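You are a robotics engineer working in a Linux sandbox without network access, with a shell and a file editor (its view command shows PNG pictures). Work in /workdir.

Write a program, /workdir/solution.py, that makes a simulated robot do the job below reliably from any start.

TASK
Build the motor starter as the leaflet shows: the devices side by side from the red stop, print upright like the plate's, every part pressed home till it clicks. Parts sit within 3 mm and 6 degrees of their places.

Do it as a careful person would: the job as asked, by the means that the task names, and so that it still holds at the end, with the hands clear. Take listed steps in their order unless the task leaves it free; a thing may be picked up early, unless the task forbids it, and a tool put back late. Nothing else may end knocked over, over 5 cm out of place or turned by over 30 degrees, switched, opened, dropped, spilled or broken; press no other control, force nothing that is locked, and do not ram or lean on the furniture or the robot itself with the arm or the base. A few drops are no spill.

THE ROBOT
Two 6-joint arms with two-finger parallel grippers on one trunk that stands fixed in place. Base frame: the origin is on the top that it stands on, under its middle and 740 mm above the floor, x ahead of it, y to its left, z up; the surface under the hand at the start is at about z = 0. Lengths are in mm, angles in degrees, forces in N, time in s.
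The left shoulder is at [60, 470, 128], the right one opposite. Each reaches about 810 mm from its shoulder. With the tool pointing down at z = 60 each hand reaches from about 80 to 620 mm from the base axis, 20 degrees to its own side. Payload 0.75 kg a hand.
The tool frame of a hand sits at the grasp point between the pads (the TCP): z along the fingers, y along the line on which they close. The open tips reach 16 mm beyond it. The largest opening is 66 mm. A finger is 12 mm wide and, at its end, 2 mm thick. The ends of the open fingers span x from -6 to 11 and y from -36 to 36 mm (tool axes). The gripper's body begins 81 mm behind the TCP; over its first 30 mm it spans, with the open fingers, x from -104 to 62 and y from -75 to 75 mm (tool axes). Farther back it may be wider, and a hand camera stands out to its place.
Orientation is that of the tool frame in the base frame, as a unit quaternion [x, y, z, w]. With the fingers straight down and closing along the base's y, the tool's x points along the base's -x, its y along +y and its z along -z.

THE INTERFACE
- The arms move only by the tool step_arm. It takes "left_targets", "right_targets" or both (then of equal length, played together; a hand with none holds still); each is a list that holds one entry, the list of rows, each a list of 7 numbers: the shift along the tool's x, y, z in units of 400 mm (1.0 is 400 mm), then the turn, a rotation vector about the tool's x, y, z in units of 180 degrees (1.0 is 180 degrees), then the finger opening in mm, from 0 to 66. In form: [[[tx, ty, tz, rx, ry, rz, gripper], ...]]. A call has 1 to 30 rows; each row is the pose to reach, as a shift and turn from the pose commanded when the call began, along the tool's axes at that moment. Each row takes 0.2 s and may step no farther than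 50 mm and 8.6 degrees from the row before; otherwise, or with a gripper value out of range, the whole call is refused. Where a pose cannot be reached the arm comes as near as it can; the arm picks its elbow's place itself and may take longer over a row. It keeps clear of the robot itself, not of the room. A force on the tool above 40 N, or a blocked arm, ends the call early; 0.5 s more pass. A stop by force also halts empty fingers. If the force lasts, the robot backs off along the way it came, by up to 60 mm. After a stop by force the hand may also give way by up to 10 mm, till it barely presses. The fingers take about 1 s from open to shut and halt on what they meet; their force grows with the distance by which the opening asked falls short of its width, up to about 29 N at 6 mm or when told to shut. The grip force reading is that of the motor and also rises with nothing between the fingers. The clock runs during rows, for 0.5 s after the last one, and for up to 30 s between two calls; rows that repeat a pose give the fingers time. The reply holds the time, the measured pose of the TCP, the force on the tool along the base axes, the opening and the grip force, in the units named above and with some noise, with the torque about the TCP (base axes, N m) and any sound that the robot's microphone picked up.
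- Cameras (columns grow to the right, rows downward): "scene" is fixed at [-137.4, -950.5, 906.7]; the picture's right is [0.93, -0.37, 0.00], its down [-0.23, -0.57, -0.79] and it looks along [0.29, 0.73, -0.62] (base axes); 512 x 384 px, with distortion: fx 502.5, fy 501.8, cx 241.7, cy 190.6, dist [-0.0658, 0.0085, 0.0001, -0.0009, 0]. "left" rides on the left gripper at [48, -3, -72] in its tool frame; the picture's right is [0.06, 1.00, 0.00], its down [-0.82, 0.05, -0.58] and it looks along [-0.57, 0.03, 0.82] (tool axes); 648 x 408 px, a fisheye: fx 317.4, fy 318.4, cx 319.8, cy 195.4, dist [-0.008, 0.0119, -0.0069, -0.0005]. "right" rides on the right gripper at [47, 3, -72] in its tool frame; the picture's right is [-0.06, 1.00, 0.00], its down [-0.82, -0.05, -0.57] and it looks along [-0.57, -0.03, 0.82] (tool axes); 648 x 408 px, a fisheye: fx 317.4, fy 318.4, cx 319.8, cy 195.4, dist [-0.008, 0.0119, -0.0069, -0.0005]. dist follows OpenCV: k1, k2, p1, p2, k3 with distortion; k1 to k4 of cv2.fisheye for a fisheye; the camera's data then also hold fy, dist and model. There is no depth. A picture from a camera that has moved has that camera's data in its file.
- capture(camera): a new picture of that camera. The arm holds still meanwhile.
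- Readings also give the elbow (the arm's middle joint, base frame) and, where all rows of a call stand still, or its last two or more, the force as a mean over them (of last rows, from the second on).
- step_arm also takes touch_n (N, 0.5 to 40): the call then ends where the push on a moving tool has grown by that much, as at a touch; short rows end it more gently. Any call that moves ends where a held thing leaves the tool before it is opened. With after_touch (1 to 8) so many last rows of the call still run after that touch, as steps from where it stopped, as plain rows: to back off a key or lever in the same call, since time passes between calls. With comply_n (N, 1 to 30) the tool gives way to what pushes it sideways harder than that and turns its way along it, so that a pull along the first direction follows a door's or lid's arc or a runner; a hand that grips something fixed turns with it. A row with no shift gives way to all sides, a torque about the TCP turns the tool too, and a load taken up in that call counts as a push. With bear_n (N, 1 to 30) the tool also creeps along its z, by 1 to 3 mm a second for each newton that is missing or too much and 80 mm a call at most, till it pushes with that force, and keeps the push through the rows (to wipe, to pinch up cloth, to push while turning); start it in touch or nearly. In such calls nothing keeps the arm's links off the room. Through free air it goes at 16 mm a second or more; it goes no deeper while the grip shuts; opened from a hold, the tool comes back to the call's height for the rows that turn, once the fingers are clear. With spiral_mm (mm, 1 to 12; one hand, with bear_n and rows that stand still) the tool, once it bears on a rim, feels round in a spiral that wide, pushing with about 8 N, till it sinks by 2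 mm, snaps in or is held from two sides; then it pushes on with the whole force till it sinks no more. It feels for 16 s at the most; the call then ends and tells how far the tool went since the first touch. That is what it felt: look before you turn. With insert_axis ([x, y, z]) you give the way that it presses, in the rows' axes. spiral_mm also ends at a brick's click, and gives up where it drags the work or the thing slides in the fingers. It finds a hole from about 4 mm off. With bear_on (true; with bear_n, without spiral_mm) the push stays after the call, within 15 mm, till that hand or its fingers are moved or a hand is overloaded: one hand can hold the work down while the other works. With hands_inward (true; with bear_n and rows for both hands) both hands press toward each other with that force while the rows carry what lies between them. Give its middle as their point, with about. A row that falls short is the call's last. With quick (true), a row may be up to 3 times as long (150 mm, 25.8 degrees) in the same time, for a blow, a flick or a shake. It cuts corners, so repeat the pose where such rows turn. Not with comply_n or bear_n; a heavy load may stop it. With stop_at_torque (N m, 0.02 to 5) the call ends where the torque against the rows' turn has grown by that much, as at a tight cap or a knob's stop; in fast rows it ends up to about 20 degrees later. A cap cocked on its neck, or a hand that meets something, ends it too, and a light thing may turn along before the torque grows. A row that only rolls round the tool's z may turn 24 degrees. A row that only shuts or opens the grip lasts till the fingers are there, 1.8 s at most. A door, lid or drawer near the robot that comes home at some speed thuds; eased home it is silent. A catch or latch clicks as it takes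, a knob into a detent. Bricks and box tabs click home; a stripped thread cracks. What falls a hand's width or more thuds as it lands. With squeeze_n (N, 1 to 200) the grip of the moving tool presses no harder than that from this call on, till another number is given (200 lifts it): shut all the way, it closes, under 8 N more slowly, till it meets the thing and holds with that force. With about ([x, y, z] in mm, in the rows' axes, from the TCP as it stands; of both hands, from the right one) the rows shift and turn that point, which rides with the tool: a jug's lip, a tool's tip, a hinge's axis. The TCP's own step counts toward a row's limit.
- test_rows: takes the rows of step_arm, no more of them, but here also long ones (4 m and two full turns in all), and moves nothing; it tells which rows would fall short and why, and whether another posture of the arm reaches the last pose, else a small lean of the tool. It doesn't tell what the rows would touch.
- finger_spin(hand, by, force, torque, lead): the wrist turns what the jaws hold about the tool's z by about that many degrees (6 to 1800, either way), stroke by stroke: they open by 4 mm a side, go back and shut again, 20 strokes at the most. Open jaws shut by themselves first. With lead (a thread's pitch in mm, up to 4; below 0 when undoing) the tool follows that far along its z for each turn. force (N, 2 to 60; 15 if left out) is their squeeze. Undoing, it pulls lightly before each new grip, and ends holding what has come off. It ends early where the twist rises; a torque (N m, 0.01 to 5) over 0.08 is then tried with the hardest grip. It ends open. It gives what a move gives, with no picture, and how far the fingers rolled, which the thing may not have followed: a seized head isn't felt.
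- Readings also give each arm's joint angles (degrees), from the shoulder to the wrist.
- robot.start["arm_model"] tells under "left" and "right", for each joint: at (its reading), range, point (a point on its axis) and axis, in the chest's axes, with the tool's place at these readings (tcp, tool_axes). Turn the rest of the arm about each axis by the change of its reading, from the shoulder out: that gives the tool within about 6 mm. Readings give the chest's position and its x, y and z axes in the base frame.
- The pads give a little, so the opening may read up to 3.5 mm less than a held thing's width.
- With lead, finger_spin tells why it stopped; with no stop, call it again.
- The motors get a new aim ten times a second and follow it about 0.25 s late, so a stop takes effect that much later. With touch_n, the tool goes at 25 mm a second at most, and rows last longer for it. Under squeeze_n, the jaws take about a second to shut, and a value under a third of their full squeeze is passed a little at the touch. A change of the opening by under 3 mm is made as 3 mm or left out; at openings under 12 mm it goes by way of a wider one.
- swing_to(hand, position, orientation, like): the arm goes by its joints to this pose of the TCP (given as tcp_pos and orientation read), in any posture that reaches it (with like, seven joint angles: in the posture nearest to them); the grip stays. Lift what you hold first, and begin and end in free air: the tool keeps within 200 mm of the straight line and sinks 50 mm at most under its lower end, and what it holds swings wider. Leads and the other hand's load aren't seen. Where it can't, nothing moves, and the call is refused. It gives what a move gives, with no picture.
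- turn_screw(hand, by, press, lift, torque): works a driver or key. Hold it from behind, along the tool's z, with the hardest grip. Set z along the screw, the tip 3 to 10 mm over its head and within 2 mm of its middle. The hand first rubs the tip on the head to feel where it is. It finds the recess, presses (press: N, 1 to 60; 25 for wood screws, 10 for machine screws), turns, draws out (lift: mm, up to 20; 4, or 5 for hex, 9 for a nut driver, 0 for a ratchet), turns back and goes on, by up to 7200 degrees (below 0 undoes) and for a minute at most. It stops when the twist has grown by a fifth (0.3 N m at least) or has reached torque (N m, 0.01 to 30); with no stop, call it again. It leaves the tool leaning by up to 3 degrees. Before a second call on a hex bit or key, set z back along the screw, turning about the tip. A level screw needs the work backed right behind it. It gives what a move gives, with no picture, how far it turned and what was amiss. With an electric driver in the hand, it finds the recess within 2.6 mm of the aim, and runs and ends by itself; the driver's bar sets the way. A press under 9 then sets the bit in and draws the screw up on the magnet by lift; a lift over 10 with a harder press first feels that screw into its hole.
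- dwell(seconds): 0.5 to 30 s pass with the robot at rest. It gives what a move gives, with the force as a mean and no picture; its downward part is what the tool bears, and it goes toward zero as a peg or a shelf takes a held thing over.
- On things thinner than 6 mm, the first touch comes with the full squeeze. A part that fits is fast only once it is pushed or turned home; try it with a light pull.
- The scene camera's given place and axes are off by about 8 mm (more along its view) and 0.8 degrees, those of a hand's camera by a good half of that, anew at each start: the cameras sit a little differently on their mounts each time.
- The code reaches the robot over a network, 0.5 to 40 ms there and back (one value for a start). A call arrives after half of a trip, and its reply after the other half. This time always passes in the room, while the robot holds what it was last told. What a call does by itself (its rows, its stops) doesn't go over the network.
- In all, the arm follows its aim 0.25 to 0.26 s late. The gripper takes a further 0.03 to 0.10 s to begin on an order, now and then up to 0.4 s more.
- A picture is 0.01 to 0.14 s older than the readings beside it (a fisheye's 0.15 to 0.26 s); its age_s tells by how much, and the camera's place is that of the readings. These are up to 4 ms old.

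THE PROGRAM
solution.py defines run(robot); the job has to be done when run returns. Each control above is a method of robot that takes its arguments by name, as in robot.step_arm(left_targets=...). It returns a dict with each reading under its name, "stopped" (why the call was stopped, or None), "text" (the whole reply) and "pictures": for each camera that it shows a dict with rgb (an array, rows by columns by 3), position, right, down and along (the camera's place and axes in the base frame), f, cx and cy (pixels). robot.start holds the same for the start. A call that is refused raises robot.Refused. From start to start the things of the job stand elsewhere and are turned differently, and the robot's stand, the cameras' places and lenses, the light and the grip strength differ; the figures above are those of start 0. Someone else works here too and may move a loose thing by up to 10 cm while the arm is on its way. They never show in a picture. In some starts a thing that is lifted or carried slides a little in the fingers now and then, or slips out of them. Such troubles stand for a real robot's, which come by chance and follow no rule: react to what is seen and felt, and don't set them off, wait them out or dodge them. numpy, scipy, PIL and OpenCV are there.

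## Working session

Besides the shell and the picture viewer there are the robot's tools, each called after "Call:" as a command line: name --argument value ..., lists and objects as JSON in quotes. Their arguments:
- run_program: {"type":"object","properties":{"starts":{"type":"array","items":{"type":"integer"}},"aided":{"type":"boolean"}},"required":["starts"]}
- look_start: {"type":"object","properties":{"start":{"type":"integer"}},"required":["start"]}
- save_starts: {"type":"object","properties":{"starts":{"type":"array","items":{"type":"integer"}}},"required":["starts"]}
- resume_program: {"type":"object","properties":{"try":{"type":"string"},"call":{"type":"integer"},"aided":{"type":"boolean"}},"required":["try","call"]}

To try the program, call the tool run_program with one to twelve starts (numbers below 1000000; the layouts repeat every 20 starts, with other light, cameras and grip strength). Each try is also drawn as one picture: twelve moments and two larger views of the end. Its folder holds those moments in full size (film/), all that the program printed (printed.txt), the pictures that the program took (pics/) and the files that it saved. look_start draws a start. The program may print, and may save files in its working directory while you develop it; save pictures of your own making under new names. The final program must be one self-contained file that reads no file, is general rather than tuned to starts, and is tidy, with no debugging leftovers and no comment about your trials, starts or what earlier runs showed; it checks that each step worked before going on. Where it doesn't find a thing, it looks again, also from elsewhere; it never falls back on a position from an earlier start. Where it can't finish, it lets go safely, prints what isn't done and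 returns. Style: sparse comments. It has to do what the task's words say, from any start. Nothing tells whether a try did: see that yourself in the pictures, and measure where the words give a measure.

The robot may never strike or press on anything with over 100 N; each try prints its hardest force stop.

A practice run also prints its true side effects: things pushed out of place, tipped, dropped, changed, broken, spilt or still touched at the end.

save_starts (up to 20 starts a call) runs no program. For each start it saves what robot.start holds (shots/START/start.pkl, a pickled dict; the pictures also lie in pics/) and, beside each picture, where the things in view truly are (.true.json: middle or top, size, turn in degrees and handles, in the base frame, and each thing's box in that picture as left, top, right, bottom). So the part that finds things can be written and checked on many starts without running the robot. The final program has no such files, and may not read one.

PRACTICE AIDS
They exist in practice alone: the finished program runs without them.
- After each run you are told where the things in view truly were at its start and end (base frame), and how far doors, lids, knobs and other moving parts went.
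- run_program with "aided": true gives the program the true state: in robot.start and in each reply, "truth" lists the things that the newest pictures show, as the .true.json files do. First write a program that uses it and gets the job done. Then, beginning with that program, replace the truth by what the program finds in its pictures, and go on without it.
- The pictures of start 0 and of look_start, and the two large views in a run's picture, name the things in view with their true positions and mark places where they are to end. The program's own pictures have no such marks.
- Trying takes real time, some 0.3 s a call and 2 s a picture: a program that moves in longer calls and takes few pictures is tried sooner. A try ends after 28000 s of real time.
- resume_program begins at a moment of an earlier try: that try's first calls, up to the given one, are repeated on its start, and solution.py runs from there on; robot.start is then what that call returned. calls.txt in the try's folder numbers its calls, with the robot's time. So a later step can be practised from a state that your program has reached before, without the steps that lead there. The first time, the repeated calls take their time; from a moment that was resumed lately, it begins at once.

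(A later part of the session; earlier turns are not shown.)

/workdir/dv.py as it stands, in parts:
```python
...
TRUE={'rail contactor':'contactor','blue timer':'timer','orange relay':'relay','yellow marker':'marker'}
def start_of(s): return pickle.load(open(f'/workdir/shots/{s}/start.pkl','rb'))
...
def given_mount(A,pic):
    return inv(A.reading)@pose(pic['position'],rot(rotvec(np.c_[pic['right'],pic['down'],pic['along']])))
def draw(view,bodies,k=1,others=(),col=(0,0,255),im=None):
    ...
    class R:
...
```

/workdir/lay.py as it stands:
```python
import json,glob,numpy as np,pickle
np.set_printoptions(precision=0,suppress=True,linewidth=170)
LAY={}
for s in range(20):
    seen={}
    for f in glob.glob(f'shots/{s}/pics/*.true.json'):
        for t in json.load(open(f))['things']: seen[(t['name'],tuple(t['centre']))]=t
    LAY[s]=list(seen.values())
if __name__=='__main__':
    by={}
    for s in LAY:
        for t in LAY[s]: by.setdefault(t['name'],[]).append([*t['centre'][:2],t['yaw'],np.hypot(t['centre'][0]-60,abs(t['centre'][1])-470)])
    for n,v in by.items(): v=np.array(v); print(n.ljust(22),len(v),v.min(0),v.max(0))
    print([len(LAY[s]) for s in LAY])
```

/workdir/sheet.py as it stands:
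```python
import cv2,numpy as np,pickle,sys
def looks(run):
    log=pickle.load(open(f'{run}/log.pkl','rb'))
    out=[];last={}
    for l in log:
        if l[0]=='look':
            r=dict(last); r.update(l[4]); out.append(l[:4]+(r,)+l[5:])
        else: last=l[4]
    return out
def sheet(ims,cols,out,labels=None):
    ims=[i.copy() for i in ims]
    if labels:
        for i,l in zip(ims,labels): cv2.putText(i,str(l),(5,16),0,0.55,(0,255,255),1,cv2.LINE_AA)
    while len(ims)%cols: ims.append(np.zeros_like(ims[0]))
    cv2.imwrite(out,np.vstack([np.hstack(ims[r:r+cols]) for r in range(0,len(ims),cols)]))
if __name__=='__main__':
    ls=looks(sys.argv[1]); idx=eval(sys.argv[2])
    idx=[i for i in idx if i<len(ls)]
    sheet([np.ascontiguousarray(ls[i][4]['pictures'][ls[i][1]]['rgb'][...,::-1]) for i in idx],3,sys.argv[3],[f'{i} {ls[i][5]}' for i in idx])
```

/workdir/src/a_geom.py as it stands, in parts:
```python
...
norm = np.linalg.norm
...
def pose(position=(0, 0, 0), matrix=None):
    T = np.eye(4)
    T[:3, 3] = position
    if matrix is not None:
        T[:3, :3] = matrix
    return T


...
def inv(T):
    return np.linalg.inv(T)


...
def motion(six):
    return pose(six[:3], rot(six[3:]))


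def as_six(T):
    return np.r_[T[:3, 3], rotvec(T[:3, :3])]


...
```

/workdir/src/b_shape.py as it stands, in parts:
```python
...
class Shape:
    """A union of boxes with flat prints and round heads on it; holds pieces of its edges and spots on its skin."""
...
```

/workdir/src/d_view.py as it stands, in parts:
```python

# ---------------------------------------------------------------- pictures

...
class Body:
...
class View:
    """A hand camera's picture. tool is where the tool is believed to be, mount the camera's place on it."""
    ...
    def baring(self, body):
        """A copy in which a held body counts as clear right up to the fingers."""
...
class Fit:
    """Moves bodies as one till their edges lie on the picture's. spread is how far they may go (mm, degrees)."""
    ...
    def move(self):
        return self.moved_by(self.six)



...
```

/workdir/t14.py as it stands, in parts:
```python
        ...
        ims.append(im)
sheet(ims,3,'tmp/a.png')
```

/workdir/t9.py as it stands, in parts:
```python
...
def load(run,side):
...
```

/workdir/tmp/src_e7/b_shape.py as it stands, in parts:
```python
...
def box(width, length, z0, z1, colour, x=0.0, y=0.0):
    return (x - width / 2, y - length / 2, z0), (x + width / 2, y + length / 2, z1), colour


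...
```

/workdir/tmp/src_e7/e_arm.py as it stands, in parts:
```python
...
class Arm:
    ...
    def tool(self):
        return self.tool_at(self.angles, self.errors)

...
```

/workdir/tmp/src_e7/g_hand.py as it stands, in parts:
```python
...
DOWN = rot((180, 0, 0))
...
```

```bash
cd /workdir && cat > src/c_parts.py <<'EOF'


# ---------------------------------------------------------------- the kit
# Each thing's own axes: x along the rail away from the red stop, y up its print, z up from its foot.

GREY, PALE, WHITE, BLACK = (132, 135, 144), (180, 180, 182), (222, 222, 224), (54, 54, 58)
BLUE, GREEN, YELLOW, BEIGE = (50, 84, 165), (54, 132, 74), (198, 172, 62), (168, 154, 122)
ORANGE, RED, STEEL, BOARD_BLUE = (205, 109, 52), (180, 52, 46), (175, 176, 178), (54, 81, 128)


def device(width, length, shoulder, colour, nose=None, bevel=0.8):
    boxes = [box(width, length, 6, shoulder, colour, bevel=bevel)]
    boxes += [box(width, length / 2 - 19.1, 0, 6, colour, y=side * (length / 4 + 9.55), bevel=1.2) for side in (-1, 1)]
    return boxes + ([box(width, nose[0], shoulder, nose[1], colour, bevel=bevel)] if nose else [])


def pocket(width, length, floor, colour, play):
    return [wall for side in (-1, 1) for wall in (box(2.35, length, floor, floor + 4, colour, x=side * (width / 2 + play)),
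                                                  box(width, 2.35, floor, floor + 4, colour, y=side * (length / 2 + play)))]


def heads(columns, y, z, radius):
    return [(x, side * y, z, radius) for x in columns for side in (-1, 1)]


def terminal(colour, band=False):
    prints = [box(12, 10, 12, 46.1, YELLOW)] if band else []
    return Shape(device(12, 50, 30, colour, (38, 46), 0.5), prints, heads([0], 11.1, 46.1, 3.9))


SHAPES = {
    "circuit breaker": Shape(device(52, 80, 42, PALE, (45, 64)) + [box(47.4, 7.8, 64, 72, BLACK, y=-8, bevel=0.8)],
                             [box(50.4, 12.5, 64, 64, WHITE, y=15.8)], heads([-17.2, 0, 17.2], 31.3, 43.2, 2.6)),
    "fuse holder": Shape(device(18, 80, 42, GREY, (45, 64), 0.6) + pocket(12, 30, 64, GREY, 1.65),
                         rings=heads([0], 31.2, 43.5, 2.7)),
    "contactor": Shape(device(45, 80, 42, BLACK, (45, 64)) + pocket(30.5, 36.5, 64, BLACK, 2),
                       rings=heads([-15, 0, 15], 31.4, 43.8, 2.7)),
    "timer": Shape(device(18, 80, 42, BLUE, (45, 64)), [box(15.2, 11.3, 64, 64, WHITE, y=15.2)],
                   heads([0], 31.2, 43.2, 2.8) + [(0, -6, 65.6, 6.9)]),
    "relay socket": Shape(device(28, 58, 32, BLACK) + pocket(21, 28.4, 32, BLACK, 1.95),
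                          rings=heads([-8.1, 0, 8.1], 23.6, 32.8, 2.6)),
    "grey terminal": terminal(GREY),
    "blue terminal": terminal(BLUE),
    "earth terminal": terminal(GREEN, band=True),
    "end stop": Shape(device(14, 46, 32, BEIGE, bevel=0.5) + pocket(8, 27.8, 32, BEIGE, 1.7)),
    "fuse carrier": Shape([box(12, 30, 0, 22, GREEN, bevel=1.05)],
                          [box(0, 20.2, 9.2, 12.3, WHITE, x=side * 6) for side in (-1, 1)]),
    "auxiliary block": Shape([box(30, 36, 0, 24, GREY, bevel=0.9)], [box(7.8, 7.8, 24, 24, RED)],
                             heads([-7, 7], 12.1, 25.2, 2.2)),
    "relay": Shape([box(21, 28, 0, 34, ORANGE, bevel=1)], [box(7.6, 9.6, 34, 34, BLACK)]),
    "marker": Shape([box(7.6, 28, 0, 22, YELLOW, bevel=0.6)], [box(6.2, 23, 22, 22, WHITE)]),
}
BOARD = Shape([box(240, 280, 0, 8, BOARD_BLUE)], [box(121, 12, 8, 8, WHITE, y=-130.6)], step=8)
PLATE = Shape([box(300, 136, 0, 12, STEEL), box(11.5, 45.6, 12, 47.6, RED, x=-126.3)]
              + [box(276, 4.9, 18.5, 19.5, STEEL, y=side * 15.05) for side in (-1, 1)],
              [box(290.5, 14.2, 12, 12, WHITE, y=-54.2)]
              + [box(1.6, 12, 12, 12, WHITE, x, -54.2) for x in (-119, -66.8, -48.4, -3, 15.2, 121)],
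              [(x, 0, 13.3, 3.2) for x in (-100, 0, 100)] + [(-126.3, 0, 48.5, 2.6)], step=6)
EOF
cat > t16.py <<'EOF'
from dv import *
O=pickle.load(open('tmp/fits.pkl','rb'))
last=None; np.set_printoptions(precision=1)
for o in O:
    n,T=o['bodies'][0]
    if n not in SHAPES: continue
    if not o['held']: continue
    v=View(o['pic'],o['tool'],o['mount'],o['gap']); b=Body(SHAPES[n],T)
    f=Fit(v.baring(b),[b],[],T,(4,1.5,4,1.5,4,2),(8,5,3)); T2=f.move@T
    if last!=(o['run'],n): print('\n',o['run'][-1],n[:10].ljust(10),end='')
    else: 
        continue
    last=(o['run'],n)
    a,c=[as_six(pose((0,0,0),DOWN)@inv(v.tool)@X) for X in (T,T2)]
    print(a,c,'%.2f %.2f'%(o['support'],f.support),end='')
EOF
python3 t16.py
```

```text
 0 circuit br[  3.7   0.1 -62.    0.2  -1.2   0.3] [  3.8   0.1 -61.3   0.2  -0.5   0.3] 0.54 0.57
 0 fuse holde[  0.5   0.1 -61.7   0.2  -0.9  -0.2] [  0.9   0.2 -60.9   0.3  -1.   -0. ] 0.57 0.61
 0 contactor [  3.2  -0.  -62.1   0.1  -0.2  -0.1] [  3.5  -0.2 -61.2  -0.4  -0.6   0. ] 0.51 0.48
 0 timer     [ -0.6   0.2 -61.1   0.3   0.3  -0.1] [ -0.2   0.4 -60.3   0.6  -0.1  -0.1] 0.64 0.69
 0 relay sock[ -1.6  -0.  -32.3   0.2   0.9  -0.3] [ -1.1  -0.  -31.5  -0.3   0.    0. ] 0.44 0.57
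 0 grey termi[  0.3   0.2 -50.3   0.2   0.1   0.1] [  0.5   0.2 -50.8   0.2  -1.1  -0.1] 0.63 0.56
 0 blue termi[ -0.6   0.8 -49.8   1.1  -0.7   0.1] [ -0.4   1.1 -50.    1.5  -1.5  -0.1] 0.42 0.50
 0 earth term[ -0.1   0.4 -50.7   0.5   0.   -0.4] [  0.1   0.5 -51.    0.6  -0.8  -0.5] 0.64 0.65
 0 end stop  [ -1.7   0.4 -35.7   0.7  -0.4   0.3] [ -0.8   0.4 -34.5   1.2  -1.1  -0.1] 0.54 0.62
 0 fuse carri[  1.5   0.2 -25.9   0.    1.1  -0. ] [  2.2   0.  -25.1   0.4  -0.7  -0.1] 0.89 0.68
 0 auxiliary [  3.4  -0.2 -26.9  -0.1  -3.5   0.2] [  3.7  -0.  -26.2   0.1  -1.    0.1] 0.61 0.66
 0 relay     [  2.6   0.1 -34.5   0.3   0.4  -0.1] [  3.4   0.2 -33.4   0.6  -0.7  -0.5] 0.74 0.64
 0 marker    [  1.    0.  -28.3   0.   -1.3   0.2] [  1.5   0.2 -28.    0.3  -3.2   0.2] 0.53 0.72
 1 circuit br[  3.1   0.2 -61.6   0.5  -2.3  -0.1] [  3.5   0.1 -60.4   0.3  -1.6  -0.2] 0.53 0.55
 1 fuse holde[  0.8  -0.6 -65.9  -0.5  -3.4  -0.3] [  1.2  -0.3 -65.4  -0.2  -3.7  -0. ] 0.52 0.58
 1 contactor [  3.5  -0.2 -61.8  -0.2  -0.8  -0.1] [  4.   -0.4 -61.   -0.3  -1.5  -0.1] 0.50 0.43
 1 timer     [ -0.9   0.4 -61.2   0.7  -0.4   0.1] [ -0.4   0.6 -60.2   0.9  -0.9   0.1] 0.59 0.64
 1 relay sock[ -0.9  -0.1 -32.9  -0.2   0.5   0.3] [ -0.3  -0.2 -32.4  -0.4  -0.8   0.5] 0.44 0.55
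 1 grey termi[ -1.   -0.2 -52.   -0.2  -0.3  -0.2] [ -0.7  -0.3 -52.   -0.3  -1.   -0.2] 0.56 0.58
 1 blue termi[ -0.1   0.  -50.2   0.2  -0.3   0.1] [  0.2  -0.  -50.    0.2  -1.   -0.1] 0.35 0.45
 1 earth term[ -0.5  -0.4 -51.   -0.3  -0.3   0. ] [ -0.3  -0.3 -51.2  -0.2  -0.8  -0.2] 0.62 0.63
 1 end stop  [ -0.2  -0.3 -36.1  -0.5  -0.5   0.2] [  0.5  -0.5 -35.   -0.6  -1.3   0.1] 0.52 0.60
 1 fuse carri[  2.4  -0.3 -25.9  -0.1   0.7  -0.3] [  3.1  -0.4 -24.9  -0.2  -0.9  -0.2] 0.79 0.65
 2 circuit br[  3.7   0.5 -62.8   0.8  -1.3  -0. ] [  3.8   0.3 -61.5   0.7  -0.6  -0.1] 0.54 0.50
 2 fuse holde[ -0.8  -0.1 -61.4   0.2   0.   -0.1] [ -0.4  -0.  -60.7   0.2  -0.2   0. ] 0.46 0.54
 2 contactor [  3.8  -0.3 -61.4  -0.   -1.4  -0.2] [  3.8  -0.1 -61.    0.4  -0.6  -0.3] 0.53 0.40
 2 timer     [ -0.6   0.2 -60.7   0.5   0.1  -0.2] [ -0.    0.1 -59.7   0.4  -0.2  -0.4] 0.53 0.60
 2 relay sock[ -0.1  -0.1 -34.3   0.2  -1.7   0.2] [ -0.1  -0.2 -33.2  -0.1   0.5   0.3] 0.34 0.49
 2 grey termi[  0.3   0.1 -51.4   0.1   0.3  -0.2] [  0.6   0.2 -51.4   0.1  -0.5   0.1] 0.56 0.55
 2 blue termi[ -1.4   1.  -50.2   1.1   0.8  -0.1] [ -1.1   1.1 -50.    1.4   0.1  -0. ] 0.31 0.42
 2 earth term[ -1.3   0.4 -49.7   0.3   1.   -0.1] [ -1.1   0.4 -50.    0.4   0.2  -0.1] 0.57 0.60
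 2 end stop  [  0.    0.3 -34.7   0.5  -0.3  -0. ] [  0.8   0.3 -33.7   0.6  -1.   -0.2] 0.45 0.58
 2 fuse carri[  1.6   0.3 -25.    0.1   1.4   0.1] [  2.5   0.2 -23.9   0.7  -0.3  -0.2] 0.78 0.57
 2 auxiliary [  3.   -0.2 -26.3   0.3  -3.5  -0.4] [  3.3  -0.3 -25.6   0.1  -1.1  -0.3] 0.61 0.59
 2 relay     [  2.7   0.2 -36.3   0.1  -2.9  -0.1] [  3.6   0.3 -33.5   0.3  -0.7  -0.3] 0.46 0.53
 2 marker    [  1.5  -0.  -27.2   0.1  -0.5   0.2] [  2.    0.3 -26.6   0.5  -2.    0.2] 0.62 0.67
```

```bash
cd /workdir && cat > t17.py <<'EOF'
from dv import *
O=pickle.load(open('tmp/fits.pkl','rb'))
np.set_printoptions(precision=1)
for w,c,pw,pl,pz in ((7.6,.6,6.2,23,22),(8,.8,6.2,23,22),(8,.8,6.2,23,22.3),(8,.8,6,22.6,22.3),(8,1,6,22.4,22.2),(8,.8,5.8,22.4,22.1)):
    sh=Shape([box(w,28,0,22,YELLOW,bevel=c)],[box(pw,pl,pz,pz,WHITE)]); R=[]
    for o in O:
        n,T=o['bodies'][0]
        if n!='marker' or not o['held']: continue
        v=View(o['pic'],o['tool'],o['mount'],o['gap']); b=Body(sh,T)
        for _ in range(2):
            f=Fit(v.baring(b),[b],[],b.T,(4,1.5,4,1.5,4,2),(8,5,3)); b.T=f.move@b.T
        R.append([*as_six(pose((0,0,0),DOWN)@inv(v.tool)@b.T),f.support*10])
    print(w,c,pw,pl,pz,np.mean(R,0),np.std(R,0))
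EOF
python3 t17.py; grep -n -A8 "^marker" runs/010_start0/printed.txt | tail -22
```

```text
7.6 0.6 6.2 23 22 [  1.8   0.3 -27.5   0.5  -2.9  -0.    6.4] [0.2 0.1 0.7 0.2 0.6 0.3 0.5]
8 0.8 6.2 23 22 [  1.9   0.2 -26.9   0.5  -2.1   0.    5.9] [0.2 0.1 0.6 0.3 0.4 0.3 0.5]
8 0.8 6.2 23 22.3 [  1.8   0.2 -27.    0.5  -1.8   0.    5.9] [0.2 0.1 0.6 0.2 0.3 0.3 0.4]
8 0.8 6 22.6 22.3 [  2.    0.2 -26.6   0.5  -1.5   0.1   5.9] [0.2 0.1 0.5 0.2 0.3 0.3 0.4]
8 1 6 22.4 22.2 [  2.5   0.1 -25.4   0.3  -1.3   0.2   6. ] [0.2 0.1 0.6 0.2 0.5 0.2 0.4]
8 0.8 5.8 22.4 22.1 [  2.    0.2 -26.6   0.4  -1.6   0.1   5.6] [0.2 0.1 0.5 0.2 0.4 0.3 0.4]
192:marker seen 0.98 [ 398.  -371.8    8.6] 387
193:marker seen 1.0 [ 397.1 -370.9    8.3] 389
194- at grip [-1.  -0.1 -3. ] [-0.3 -0.2 -0.6] None
195- gap 26.9 
196-  held [-1.5  0.  -3.1  0.  -1.3  0.2] 0.53 
197-  held [-0.5  0.  -1.   0.  -1.5  0.2] 0.62 miss [2.6 0.2 0.8] plate [1.5 0.4 0.2 0.5 0.1 0. ] 0.48 on [-0.4 -2.4 63.1 -0.6 -0.7  0. ] [([268.0, -139.0, 120.0], -90.0, 0)]
198-  held [-1.8  0.  -4.   0.  -2.   0.2] 0.49 miss [-1.2  1.6  0.4] plate [-0.9 -0.4  0.3 -0.1 -0.1  0. ] 0.49 on [ 1.2  1.6  7.4  0.1 -0.6 -0.1] [([272.0, -142.0, 67.0], -90.0, 1)]
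199-   trim [-0.6  0.2  9.3 -0.2 -0.   0.1] [ 1.7  1.4 -1. ]  None
200-   down [-0.2  0.1  0.8 -0.6 -0.8 -0.1] [-0.2  1.4 -0.2]  None
201-   6 [-0.4  0.1  0.6 -0.6 -0.8 -0. ] [-0.1  0.1  6.4]  None
```

```bash
cd /workdir && sed -i 's/Shape(\[box(7.6, 28, 0, 22, YELLOW, bevel=0.6)\], \[box(6.2, 23, 22, 22, WHITE)\])/Shape([box(8, 28, 0, 22, YELLOW, bevel=0.95)], [box(6, 22.4, 22.2, 22.2, WHITE)])/' src/c_parts.py && grep -l test_rows e*.py; grep -h -B3 -A3 test_rows e[56].py | head -50; python3 - <<'EOF'
from dv import *
st=start_of(0); print(st['arm_model']['right']['range'], st['arm_model']['right']['at'])
for s in range(20):
    print(s,[(t['centre'][:2],t['yaw']) for t in LAY[s] if t['name']=='blue terminal'],sorted({t['name'] for t in LAY[s]}-set(SHAPES)-set(TRUE)))
import glob
for f in sorted(glob.glob('runs/*/log.pkl'))[-8:]:
    L=pickle.load(open(f,'rb'))
    if isinstance(L,tuple):
        for k,kw,r in L[1]:
            if k=='test_rows': print(f,{a:b for a,b in r.items() if a!='truth'}); break
EOF
grep -n -B6 -A3 "snap, snap" runs/010_start*/printed.txt | cut -c1-220 | head -40
```

```text
e4.py
e5.py
            ok=[]
            for x in (170,180,190,200,210):
                G=tool_pose((x,y,56),yaw,tilt)
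                r=robot.test_rows(right_targets=[A.rows([shifted(G,(0,0,100)),G])]); ok.append(int('every row' in r['text']))
            print(gap,yaw,tilt,y,ok)
    print(time.time()-t0)
[[-175.0, 175.0], [-104.0, 70.0], [0.0, 0.0], [2.0, 178.0], [-175.0, 175.0], [-105.0, 126.0], [-175.0, 175.0]] [56.24, 41.43, 0.0, 29.08, 0.14, 110.86, 55.76]
0 [([221.0, -400.0], -98.0)] ['mounting plate']
1 [([233.0, -404.0], -94.0)] ['mounting plate']
2 [([214.0, -407.0], -90.0)] ['switchgear kit board']
3 [([205.0, -401.0], -95.0)] ['mounting plate']
4 [([236.0, -410.0], -88.0)] ['mounting plate']
5 [([230.0, -413.0], -92.0)] ['mounting plate']
6 [([240.0, -410.0], -88.0)] ['mounting plate']
7 [([238.0, -413.0], -93.0)] ['mounting plate']
8 [([193.0, -412.0], -101.0)] ['mounting plate']
9 [([230.0, -413.0], -92.0)] ['mounting plate']
10 [([230.0, -413.0], -92.0)] ['mounting plate']
11 [([212.0, -414.0], -96.0)] ['mounting plate']
12 [([226.0, -403.0], -93.0)] ['mounting plate']
13 [([207.0, -407.0], -91.0)] ['mounting plate']
14 [([214.0, -405.0], -97.0)] ['mounting plate']
15 [([203.0, -399.0], -102.0)] ['switchgear kit board']
16 [([210.0, -399.0], -97.0)] ['mounting plate']
17 [([210.0, -404.0], -92.0)] ['mounting plate']
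18 [([215.0, -405.0], -95.0)] ['mounting plate']
19 [([201.0, -405.0], -89.0)] ['mounting plate']
runs/010_start0/printed.txt-171-  held [ 0.5 -0.2 -1.8 -0.4 -3.8  0.3] 0.61 miss [-2.2 -0.  -1.8] plate [ 0.5  0.1  0.1  0.2 -0.4 -0.2] 0.55 on [-0.3  2.1 31.5 -0.4 -0.  -0. ] [([273.0, -1.0, 121.0], -90.0, 3)]
runs/010_start0/printed.txt-172-  held [ 0.5 -0.2 -1.6 -0.7 -3.7  0.4] 0.62 miss [ 0.6 -0.5  1.9] plate [-2.1 -0.8  0.4 -0.1 -0.1  0.1] 0.51 on [ 1.6  0.2  8.9 -0.4  0.3  0.2] [([270.0, 0.0, 99.0], -90.0, 4)]
runs/010_start0/printed.txt-173-   trim [ 0.4  0.3  9.2 -0.4  0.7 -0.2] [-0.2  2.2 -2.4]  None
runs/010_start0/printed.txt-174-   down [ 1.4  0.9  2.6 -0.5  1.   0.1] [ 0.  -0.1  2.3]  None
runs/010_start0/printed.txt-175-   6 [ 1.5  0.8  1.8 -0.6  1.   0.1] [-1.6  4.4  6.4]  None
runs/010_start0/printed.txt-176-   12 [ 3.2  1.1  1.3 -0.4  0.6 -0. ] [ 0.8 -2.1 13.4]  None
runs/010_start0/printed.txt:177:   18 [ 1.1  0.2 -0.7 -0.6  1.2  0. ] [-3.9 10.  18.6] snap, snap None
runs/010_start0/printed.txt:178:AFTER auxiliary block snap, snap 24 1 [([270.0, 1.0, 47.0], -90.0, 0), ([270.0, 1.0, 90.0], -90.0, 0)] 
runs/010_start0/printed.txt-179-relay seen 0.94 [ 406.1 -286.3    9.4] 362
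runs/010_start0/printed.txt-180-relay seen 0.99 [ 405.3 -285.4    8.6] 364
runs/010_start0/printed.txt-181- at grip [ 0.3 -1.1 -3.1] [ 0.8  0.3 -0.1] None
```

```bash
cd /workdir && grep -h -B2 -A3 test_rows e4.py | cut -c1-200 | head -20; grep -h -i "row" runs/00[4-7]*/printed.txt | cut -c1-420 | sort | uniq -c | sort -rn | head -8; grep -l "every\|\[0, " runs/00[4-8]*/printed.txt; sed -n 1,60p runs/007_start0/printed.txt | cut -c1-160 | head -50
```

```text
            for yaw in (78,90,-90):
                G=tool_pose((x,y,58 if y<20 or y>100 else 105),yaw,0); 
                r=robot.test_rows(**{A.side+'_targets':[A.rows([shifted(G,(0,0,100)),G])]})
                print(A.side,x,y,yaw,r['text'][:250].replace('\n',' | '))
    print(time.time()-t0)
    pickle.dump(LOG,open('log.pkl','wb'))
      6 right 191 -350 90 every row is in reach
      6 right 191 -350 78 every row is in reach
      6 right 191 -350 -90 every row is in reach
      6 left 188 365 90 every row is in reach
      6 left 188 365 -90 every row is in reach
      5 right 215 -405 78 every row is in reach
      4 right 193 -414 78 right hand would fall short: row 2 (row 2: the arm would meet the robot's body; short by 43.0 mm and 0.0 degrees; no clear posture reaches the last pose from here)
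      4 right 150 -400 78 right hand would fall short: row 2 (row 2: the arm would meet the robot's body; short by 43.0 mm and 0.0 degrees; no clear posture reaches the last pose from here)
runs/006_start0/printed.txt
runs/006_start1/printed.txt
runs/006_start18/printed.txt
runs/006_start3/printed.txt
runs/006_start5/printed.txt
runs/006_start8/printed.txt
runs/007_start0/printed.txt
runs/007_start18/printed.txt
66 90 0 -414 [0, 0, 0, 0, 0]
66 90 15 -414 [0, 0, 0, 0, 0]
66 90 -15 -414 [0, 0, 0, 0, 0]
66 0 0 -414 [0, 0, 1, 1, 1]
66 0 15 -414 [0, 0, 1, 1, 1]
66 -90 15 -414 [0, 0, 0, 0, 0]
44 90 0 -414 [0, 0, 0, 0, 1]
44 90 15 -414 [0, 0, 0, 0, 1]
44 90 -15 -414 [0, 0, 0, 0, 0]
44 0 0 -414 [0, 0, 1, 1, 1]
44 0 15 -414 [0, 0, 1, 1, 1]
44 -90 15 -414 [0, 0, 0, 0, 0]
20 90 0 -414 [0, 0, 0, 1, 1]
20 90 15 -414 [0, 0, 0, 1, 1]
20 90 -15 -414 [0, 0, 0, 1, 1]
20 0 0 -414 [0, 0, 1, 1, 1]
20 0 15 -414 [0, 1, 1, 1, 1]
20 -90 15 -414 [0, 0, 0, 0, 0]
240.42588639259338
```

```bash
cd /workdir && cat > t18.py <<'EOF'
from dv import *
ims=[]
for s in (3,8,12,17):
    p=start_of(s)['pictures']['scene']; im=cv2.resize(np.ascontiguousarray(p['rgb'][...,::-1]),None,fx=1.5,fy=1.5)
    R=np.array([p['right'],p['down'],p['along']]); K=np.array([[p['f'],0,p['cx']],[0,p['fy'],p['cy']],[0,0,1]])
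    for x in range(0,601,100):
        for y in range(-600,601,100):
            q=R@(np.array([x,y,0])-p['position'])
            u=cv2.projectPoints(q[None],np.zeros(3),np.zeros(3),K,np.array(p['dist']))[0][0,0]*1.5
            cv2.circle(im,tuple(u.astype(int)),2,(0,0,255),-1)
            if y%300==0: cv2.putText(im,f'{x//100},{y//100}',tuple(u.astype(int)),0,.4,(0,0,200))
    ims.append(im)
sheet(ims,2,'tmp/a.png')
EOF
python3 t18.py
```

```text
(no output)
```

View /workdir/tmp/a.png

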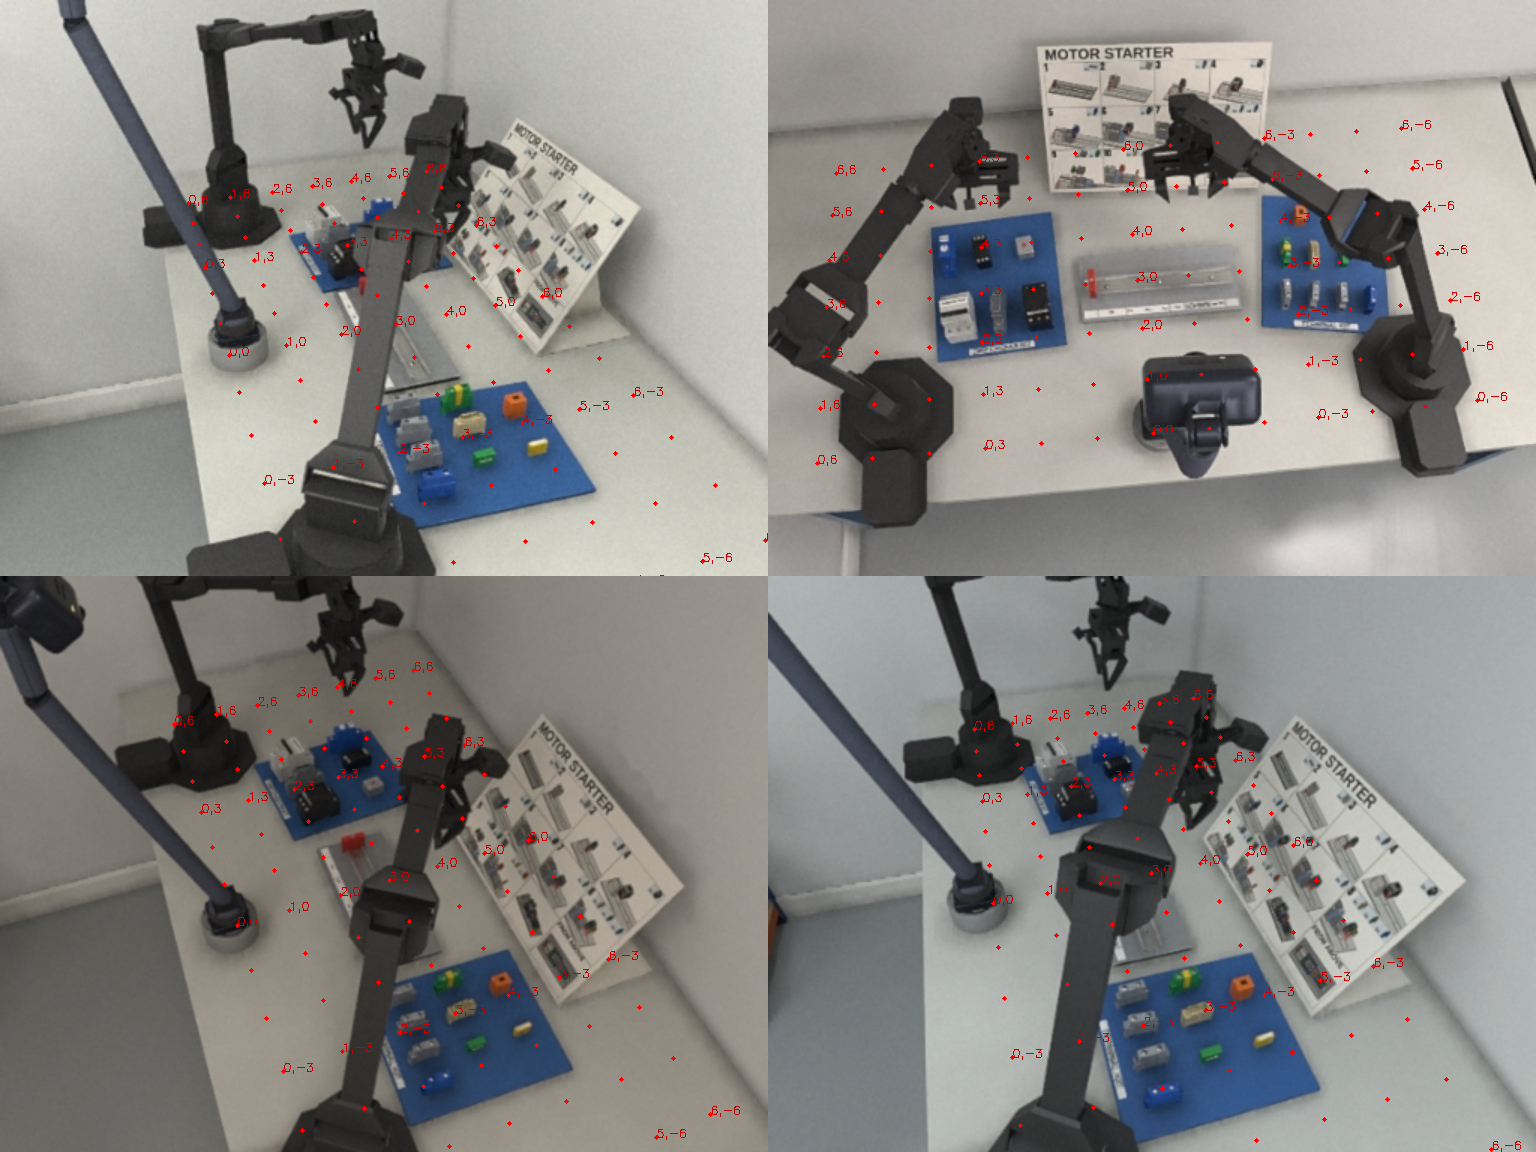

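```bash
cd /workdir && du -sh runs/010_start0/* | head; ls runs/010_start0/pics | head -8; ls runs/010_start0/pics | wc -l; df -h /workdir | tail -1; python3 - <<'EOF'
import pickle
st,log=pickle.load(open('/workdir/runs/010_start3/log.pkl','rb'))
k,kw,r=log[5]; print(k,r.keys()); print(r['text'][:700])
for k,kw,r in log[-4:]:
    print(k,[len(v[0]) for v in kw.values() if isinstance(v,list)],r.get('stopped'),r.get('left_tcp_pos'),r.get('heard'),r.get('t'),list(r.get('pictures',{})))
print([ (t) for t in log[-1][2]['truth']][:2])
EOF
```

```text
12K	runs/010_start0/calls.txt
2.3M	runs/010_start0/film
1.2M	runs/010_start0/film.png
88M	runs/010_start0/log.pkl
40M	runs/010_start0/pics
16K	runs/010_start0/printed.txt
44K	runs/010_start0/solution.py
000_left.json
000_left.png
000_right.json
000_right.png
000_scene.json
000_scene.png
005_left.json
005_left.png
228
/dev/vda        252G  2.5G   79G   4% /
capture dict_keys(['stopped', 'text', 'taken', 'truth', 'pictures'])
taken
step_arm [3] None [244.9, 264.0, 69.1] None 130.6 []
step_arm [11] stopped in row 7 (left hand): the held thing left the tool; the commanded pose is now the measured one [245.6, 261.1, 151.3] None 132.8 []
step_arm [8] None [247.6, 259.3, 195.3] None 134.9 []
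capture [] None None None None ['left']
[{'name': 'circuit breaker', 'centre': [270.0, 69.0, 49.0], 'size': [52.0, 80.0, 73.0], 'yaw': -90.0, 'tilt': 0, 'foot_top_z': [13.0, 86.0]}, {'name': 'fuse holder', 'centre': [250.0, 260.0, 43.0], 'size': [18.0, 80.0, 70.0], 'yaw': -91.0, 'tilt': 0, 'foot_top_z': [8.0, 78.0]}]
```

```bash
cd /workdir && cat > t19.py <<'EOF'
from dv import *
O=pickle.load(open('tmp/fits.pkl','rb')); rng=np.random.default_rng(0); R={}
t0=time.time(); N=0
for o in [o for o in O if o['held']][::2]:
    n,T=o['bodies'][0]; v=View(o['pic'],o['tool'],o['mount'],o['gap']); sh=SHAPES[n]
    def fit(T):
        b=Body(sh,T); f=Fit(v.baring(b),[b],[],v.tool,(4,1.5,4,1.5,4,2),(12,6,3)); return f.move@T,f.support
    T,s=fit(T); T,s=fit(T)
    for k,(dx,dz,p) in enumerate(((0,3,0),(0,6,0),(0,10,0),(2,0,0),(4,0,0),(0,0,4),(0,0,-8),(0,5,-6),(0,5,6))):
        T2,s2=fit(v.tool@motion(np.array((dx,0,-dz,0,p,0.)))@inv(v.tool)@T); N+=1
        e=as_six(inv(T)@T2); ok=norm(e[:2])<.8 and abs(e[2])<1.5
        R.setdefault(n,[]).append((k,ok,s2/s,s))
print((time.time()-t0)/N)
for n,r in R.items():
    r=np.array(r); bad=r[r[:,1]==0]
    print(n.ljust(16),'ok',np.array([r[r[:,0]==k,1].mean() for k in range(9)]).round(1),'sup %.2f-%.2f'%(r[:,3].min(),r[:,3].max()),'bad ratio',np.percentile(bad[:,2],(50,90,100)) if len(bad) else '')
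EOF
python3 t19.py
```

```text
0.010967177814907497
circuit breaker  ok [1.  1.  0.2 1.  1.  1.  0.8 0.  0.7] sup 0.49-0.57 bad ratio [0.54 0.68 0.7 ]
fuse holder      ok [1.  1.  0.  1.  1.  1.  1.  0.8 1. ] sup 0.52-0.61 bad ratio [0.38 0.44 0.48]
contactor        ok [1.  0.3 0.  1.  1.  1.  0.5 0.  0.5] sup 0.37-0.48 bad ratio [0.62 0.72 0.8 ]
timer            ok [1.  1.  0.  1.  1.  1.  1.  0.8 1. ] sup 0.59-0.69 bad ratio [0.34 0.45 0.51]
relay socket     ok [1.  0.2 0.  1.  0.5 1.  1.  0.5 0.3] sup 0.39-0.58 bad ratio [0.62 0.73 0.8 ]
grey terminal    ok [1.  0.6 0.  1.  0.8 1.  0.1 0.  1. ] sup 0.43-0.63 bad ratio [0.52 0.65 0.73]
blue terminal    ok [1.  0.5 0.  1.  0.5 1.  0.3 0.  1. ] sup 0.45-0.63 bad ratio [0.46 0.59 0.65]
earth terminal   ok [1.  0.7 0.  1.  0.8 1.  1.  0.2 1. ] sup 0.52-0.65 bad ratio [0.5  0.58 0.61]
end stop         ok [1.  0.2 0.  1.  0.2 1.  1.  0.3 0.7] sup 0.52-0.62 bad ratio [0.57 0.63 0.63]
fuse carrier     ok [1.  1.  0.  1.  0.2 1.  1.  1.  1. ] sup 0.57-0.69 bad ratio [0.51 0.58 0.6 ]
auxiliary block  ok [1.  0.3 0.  1.  0.3 1.  1.  0.7 1. ] sup 0.55-0.63 bad ratio [0.4  0.54 0.59]
relay            ok [1.  0.3 0.  1.  0.3 1.  0.7 0.3 1. ] sup 0.53-0.64 bad ratio [0.53 1.17 1.19]
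marker           ok [1.  0.3 0.  1.  0.  1.  1.  0.3 1. ] sup 0.56-0.60 bad ratio [0.56 0.74 0.88]
```

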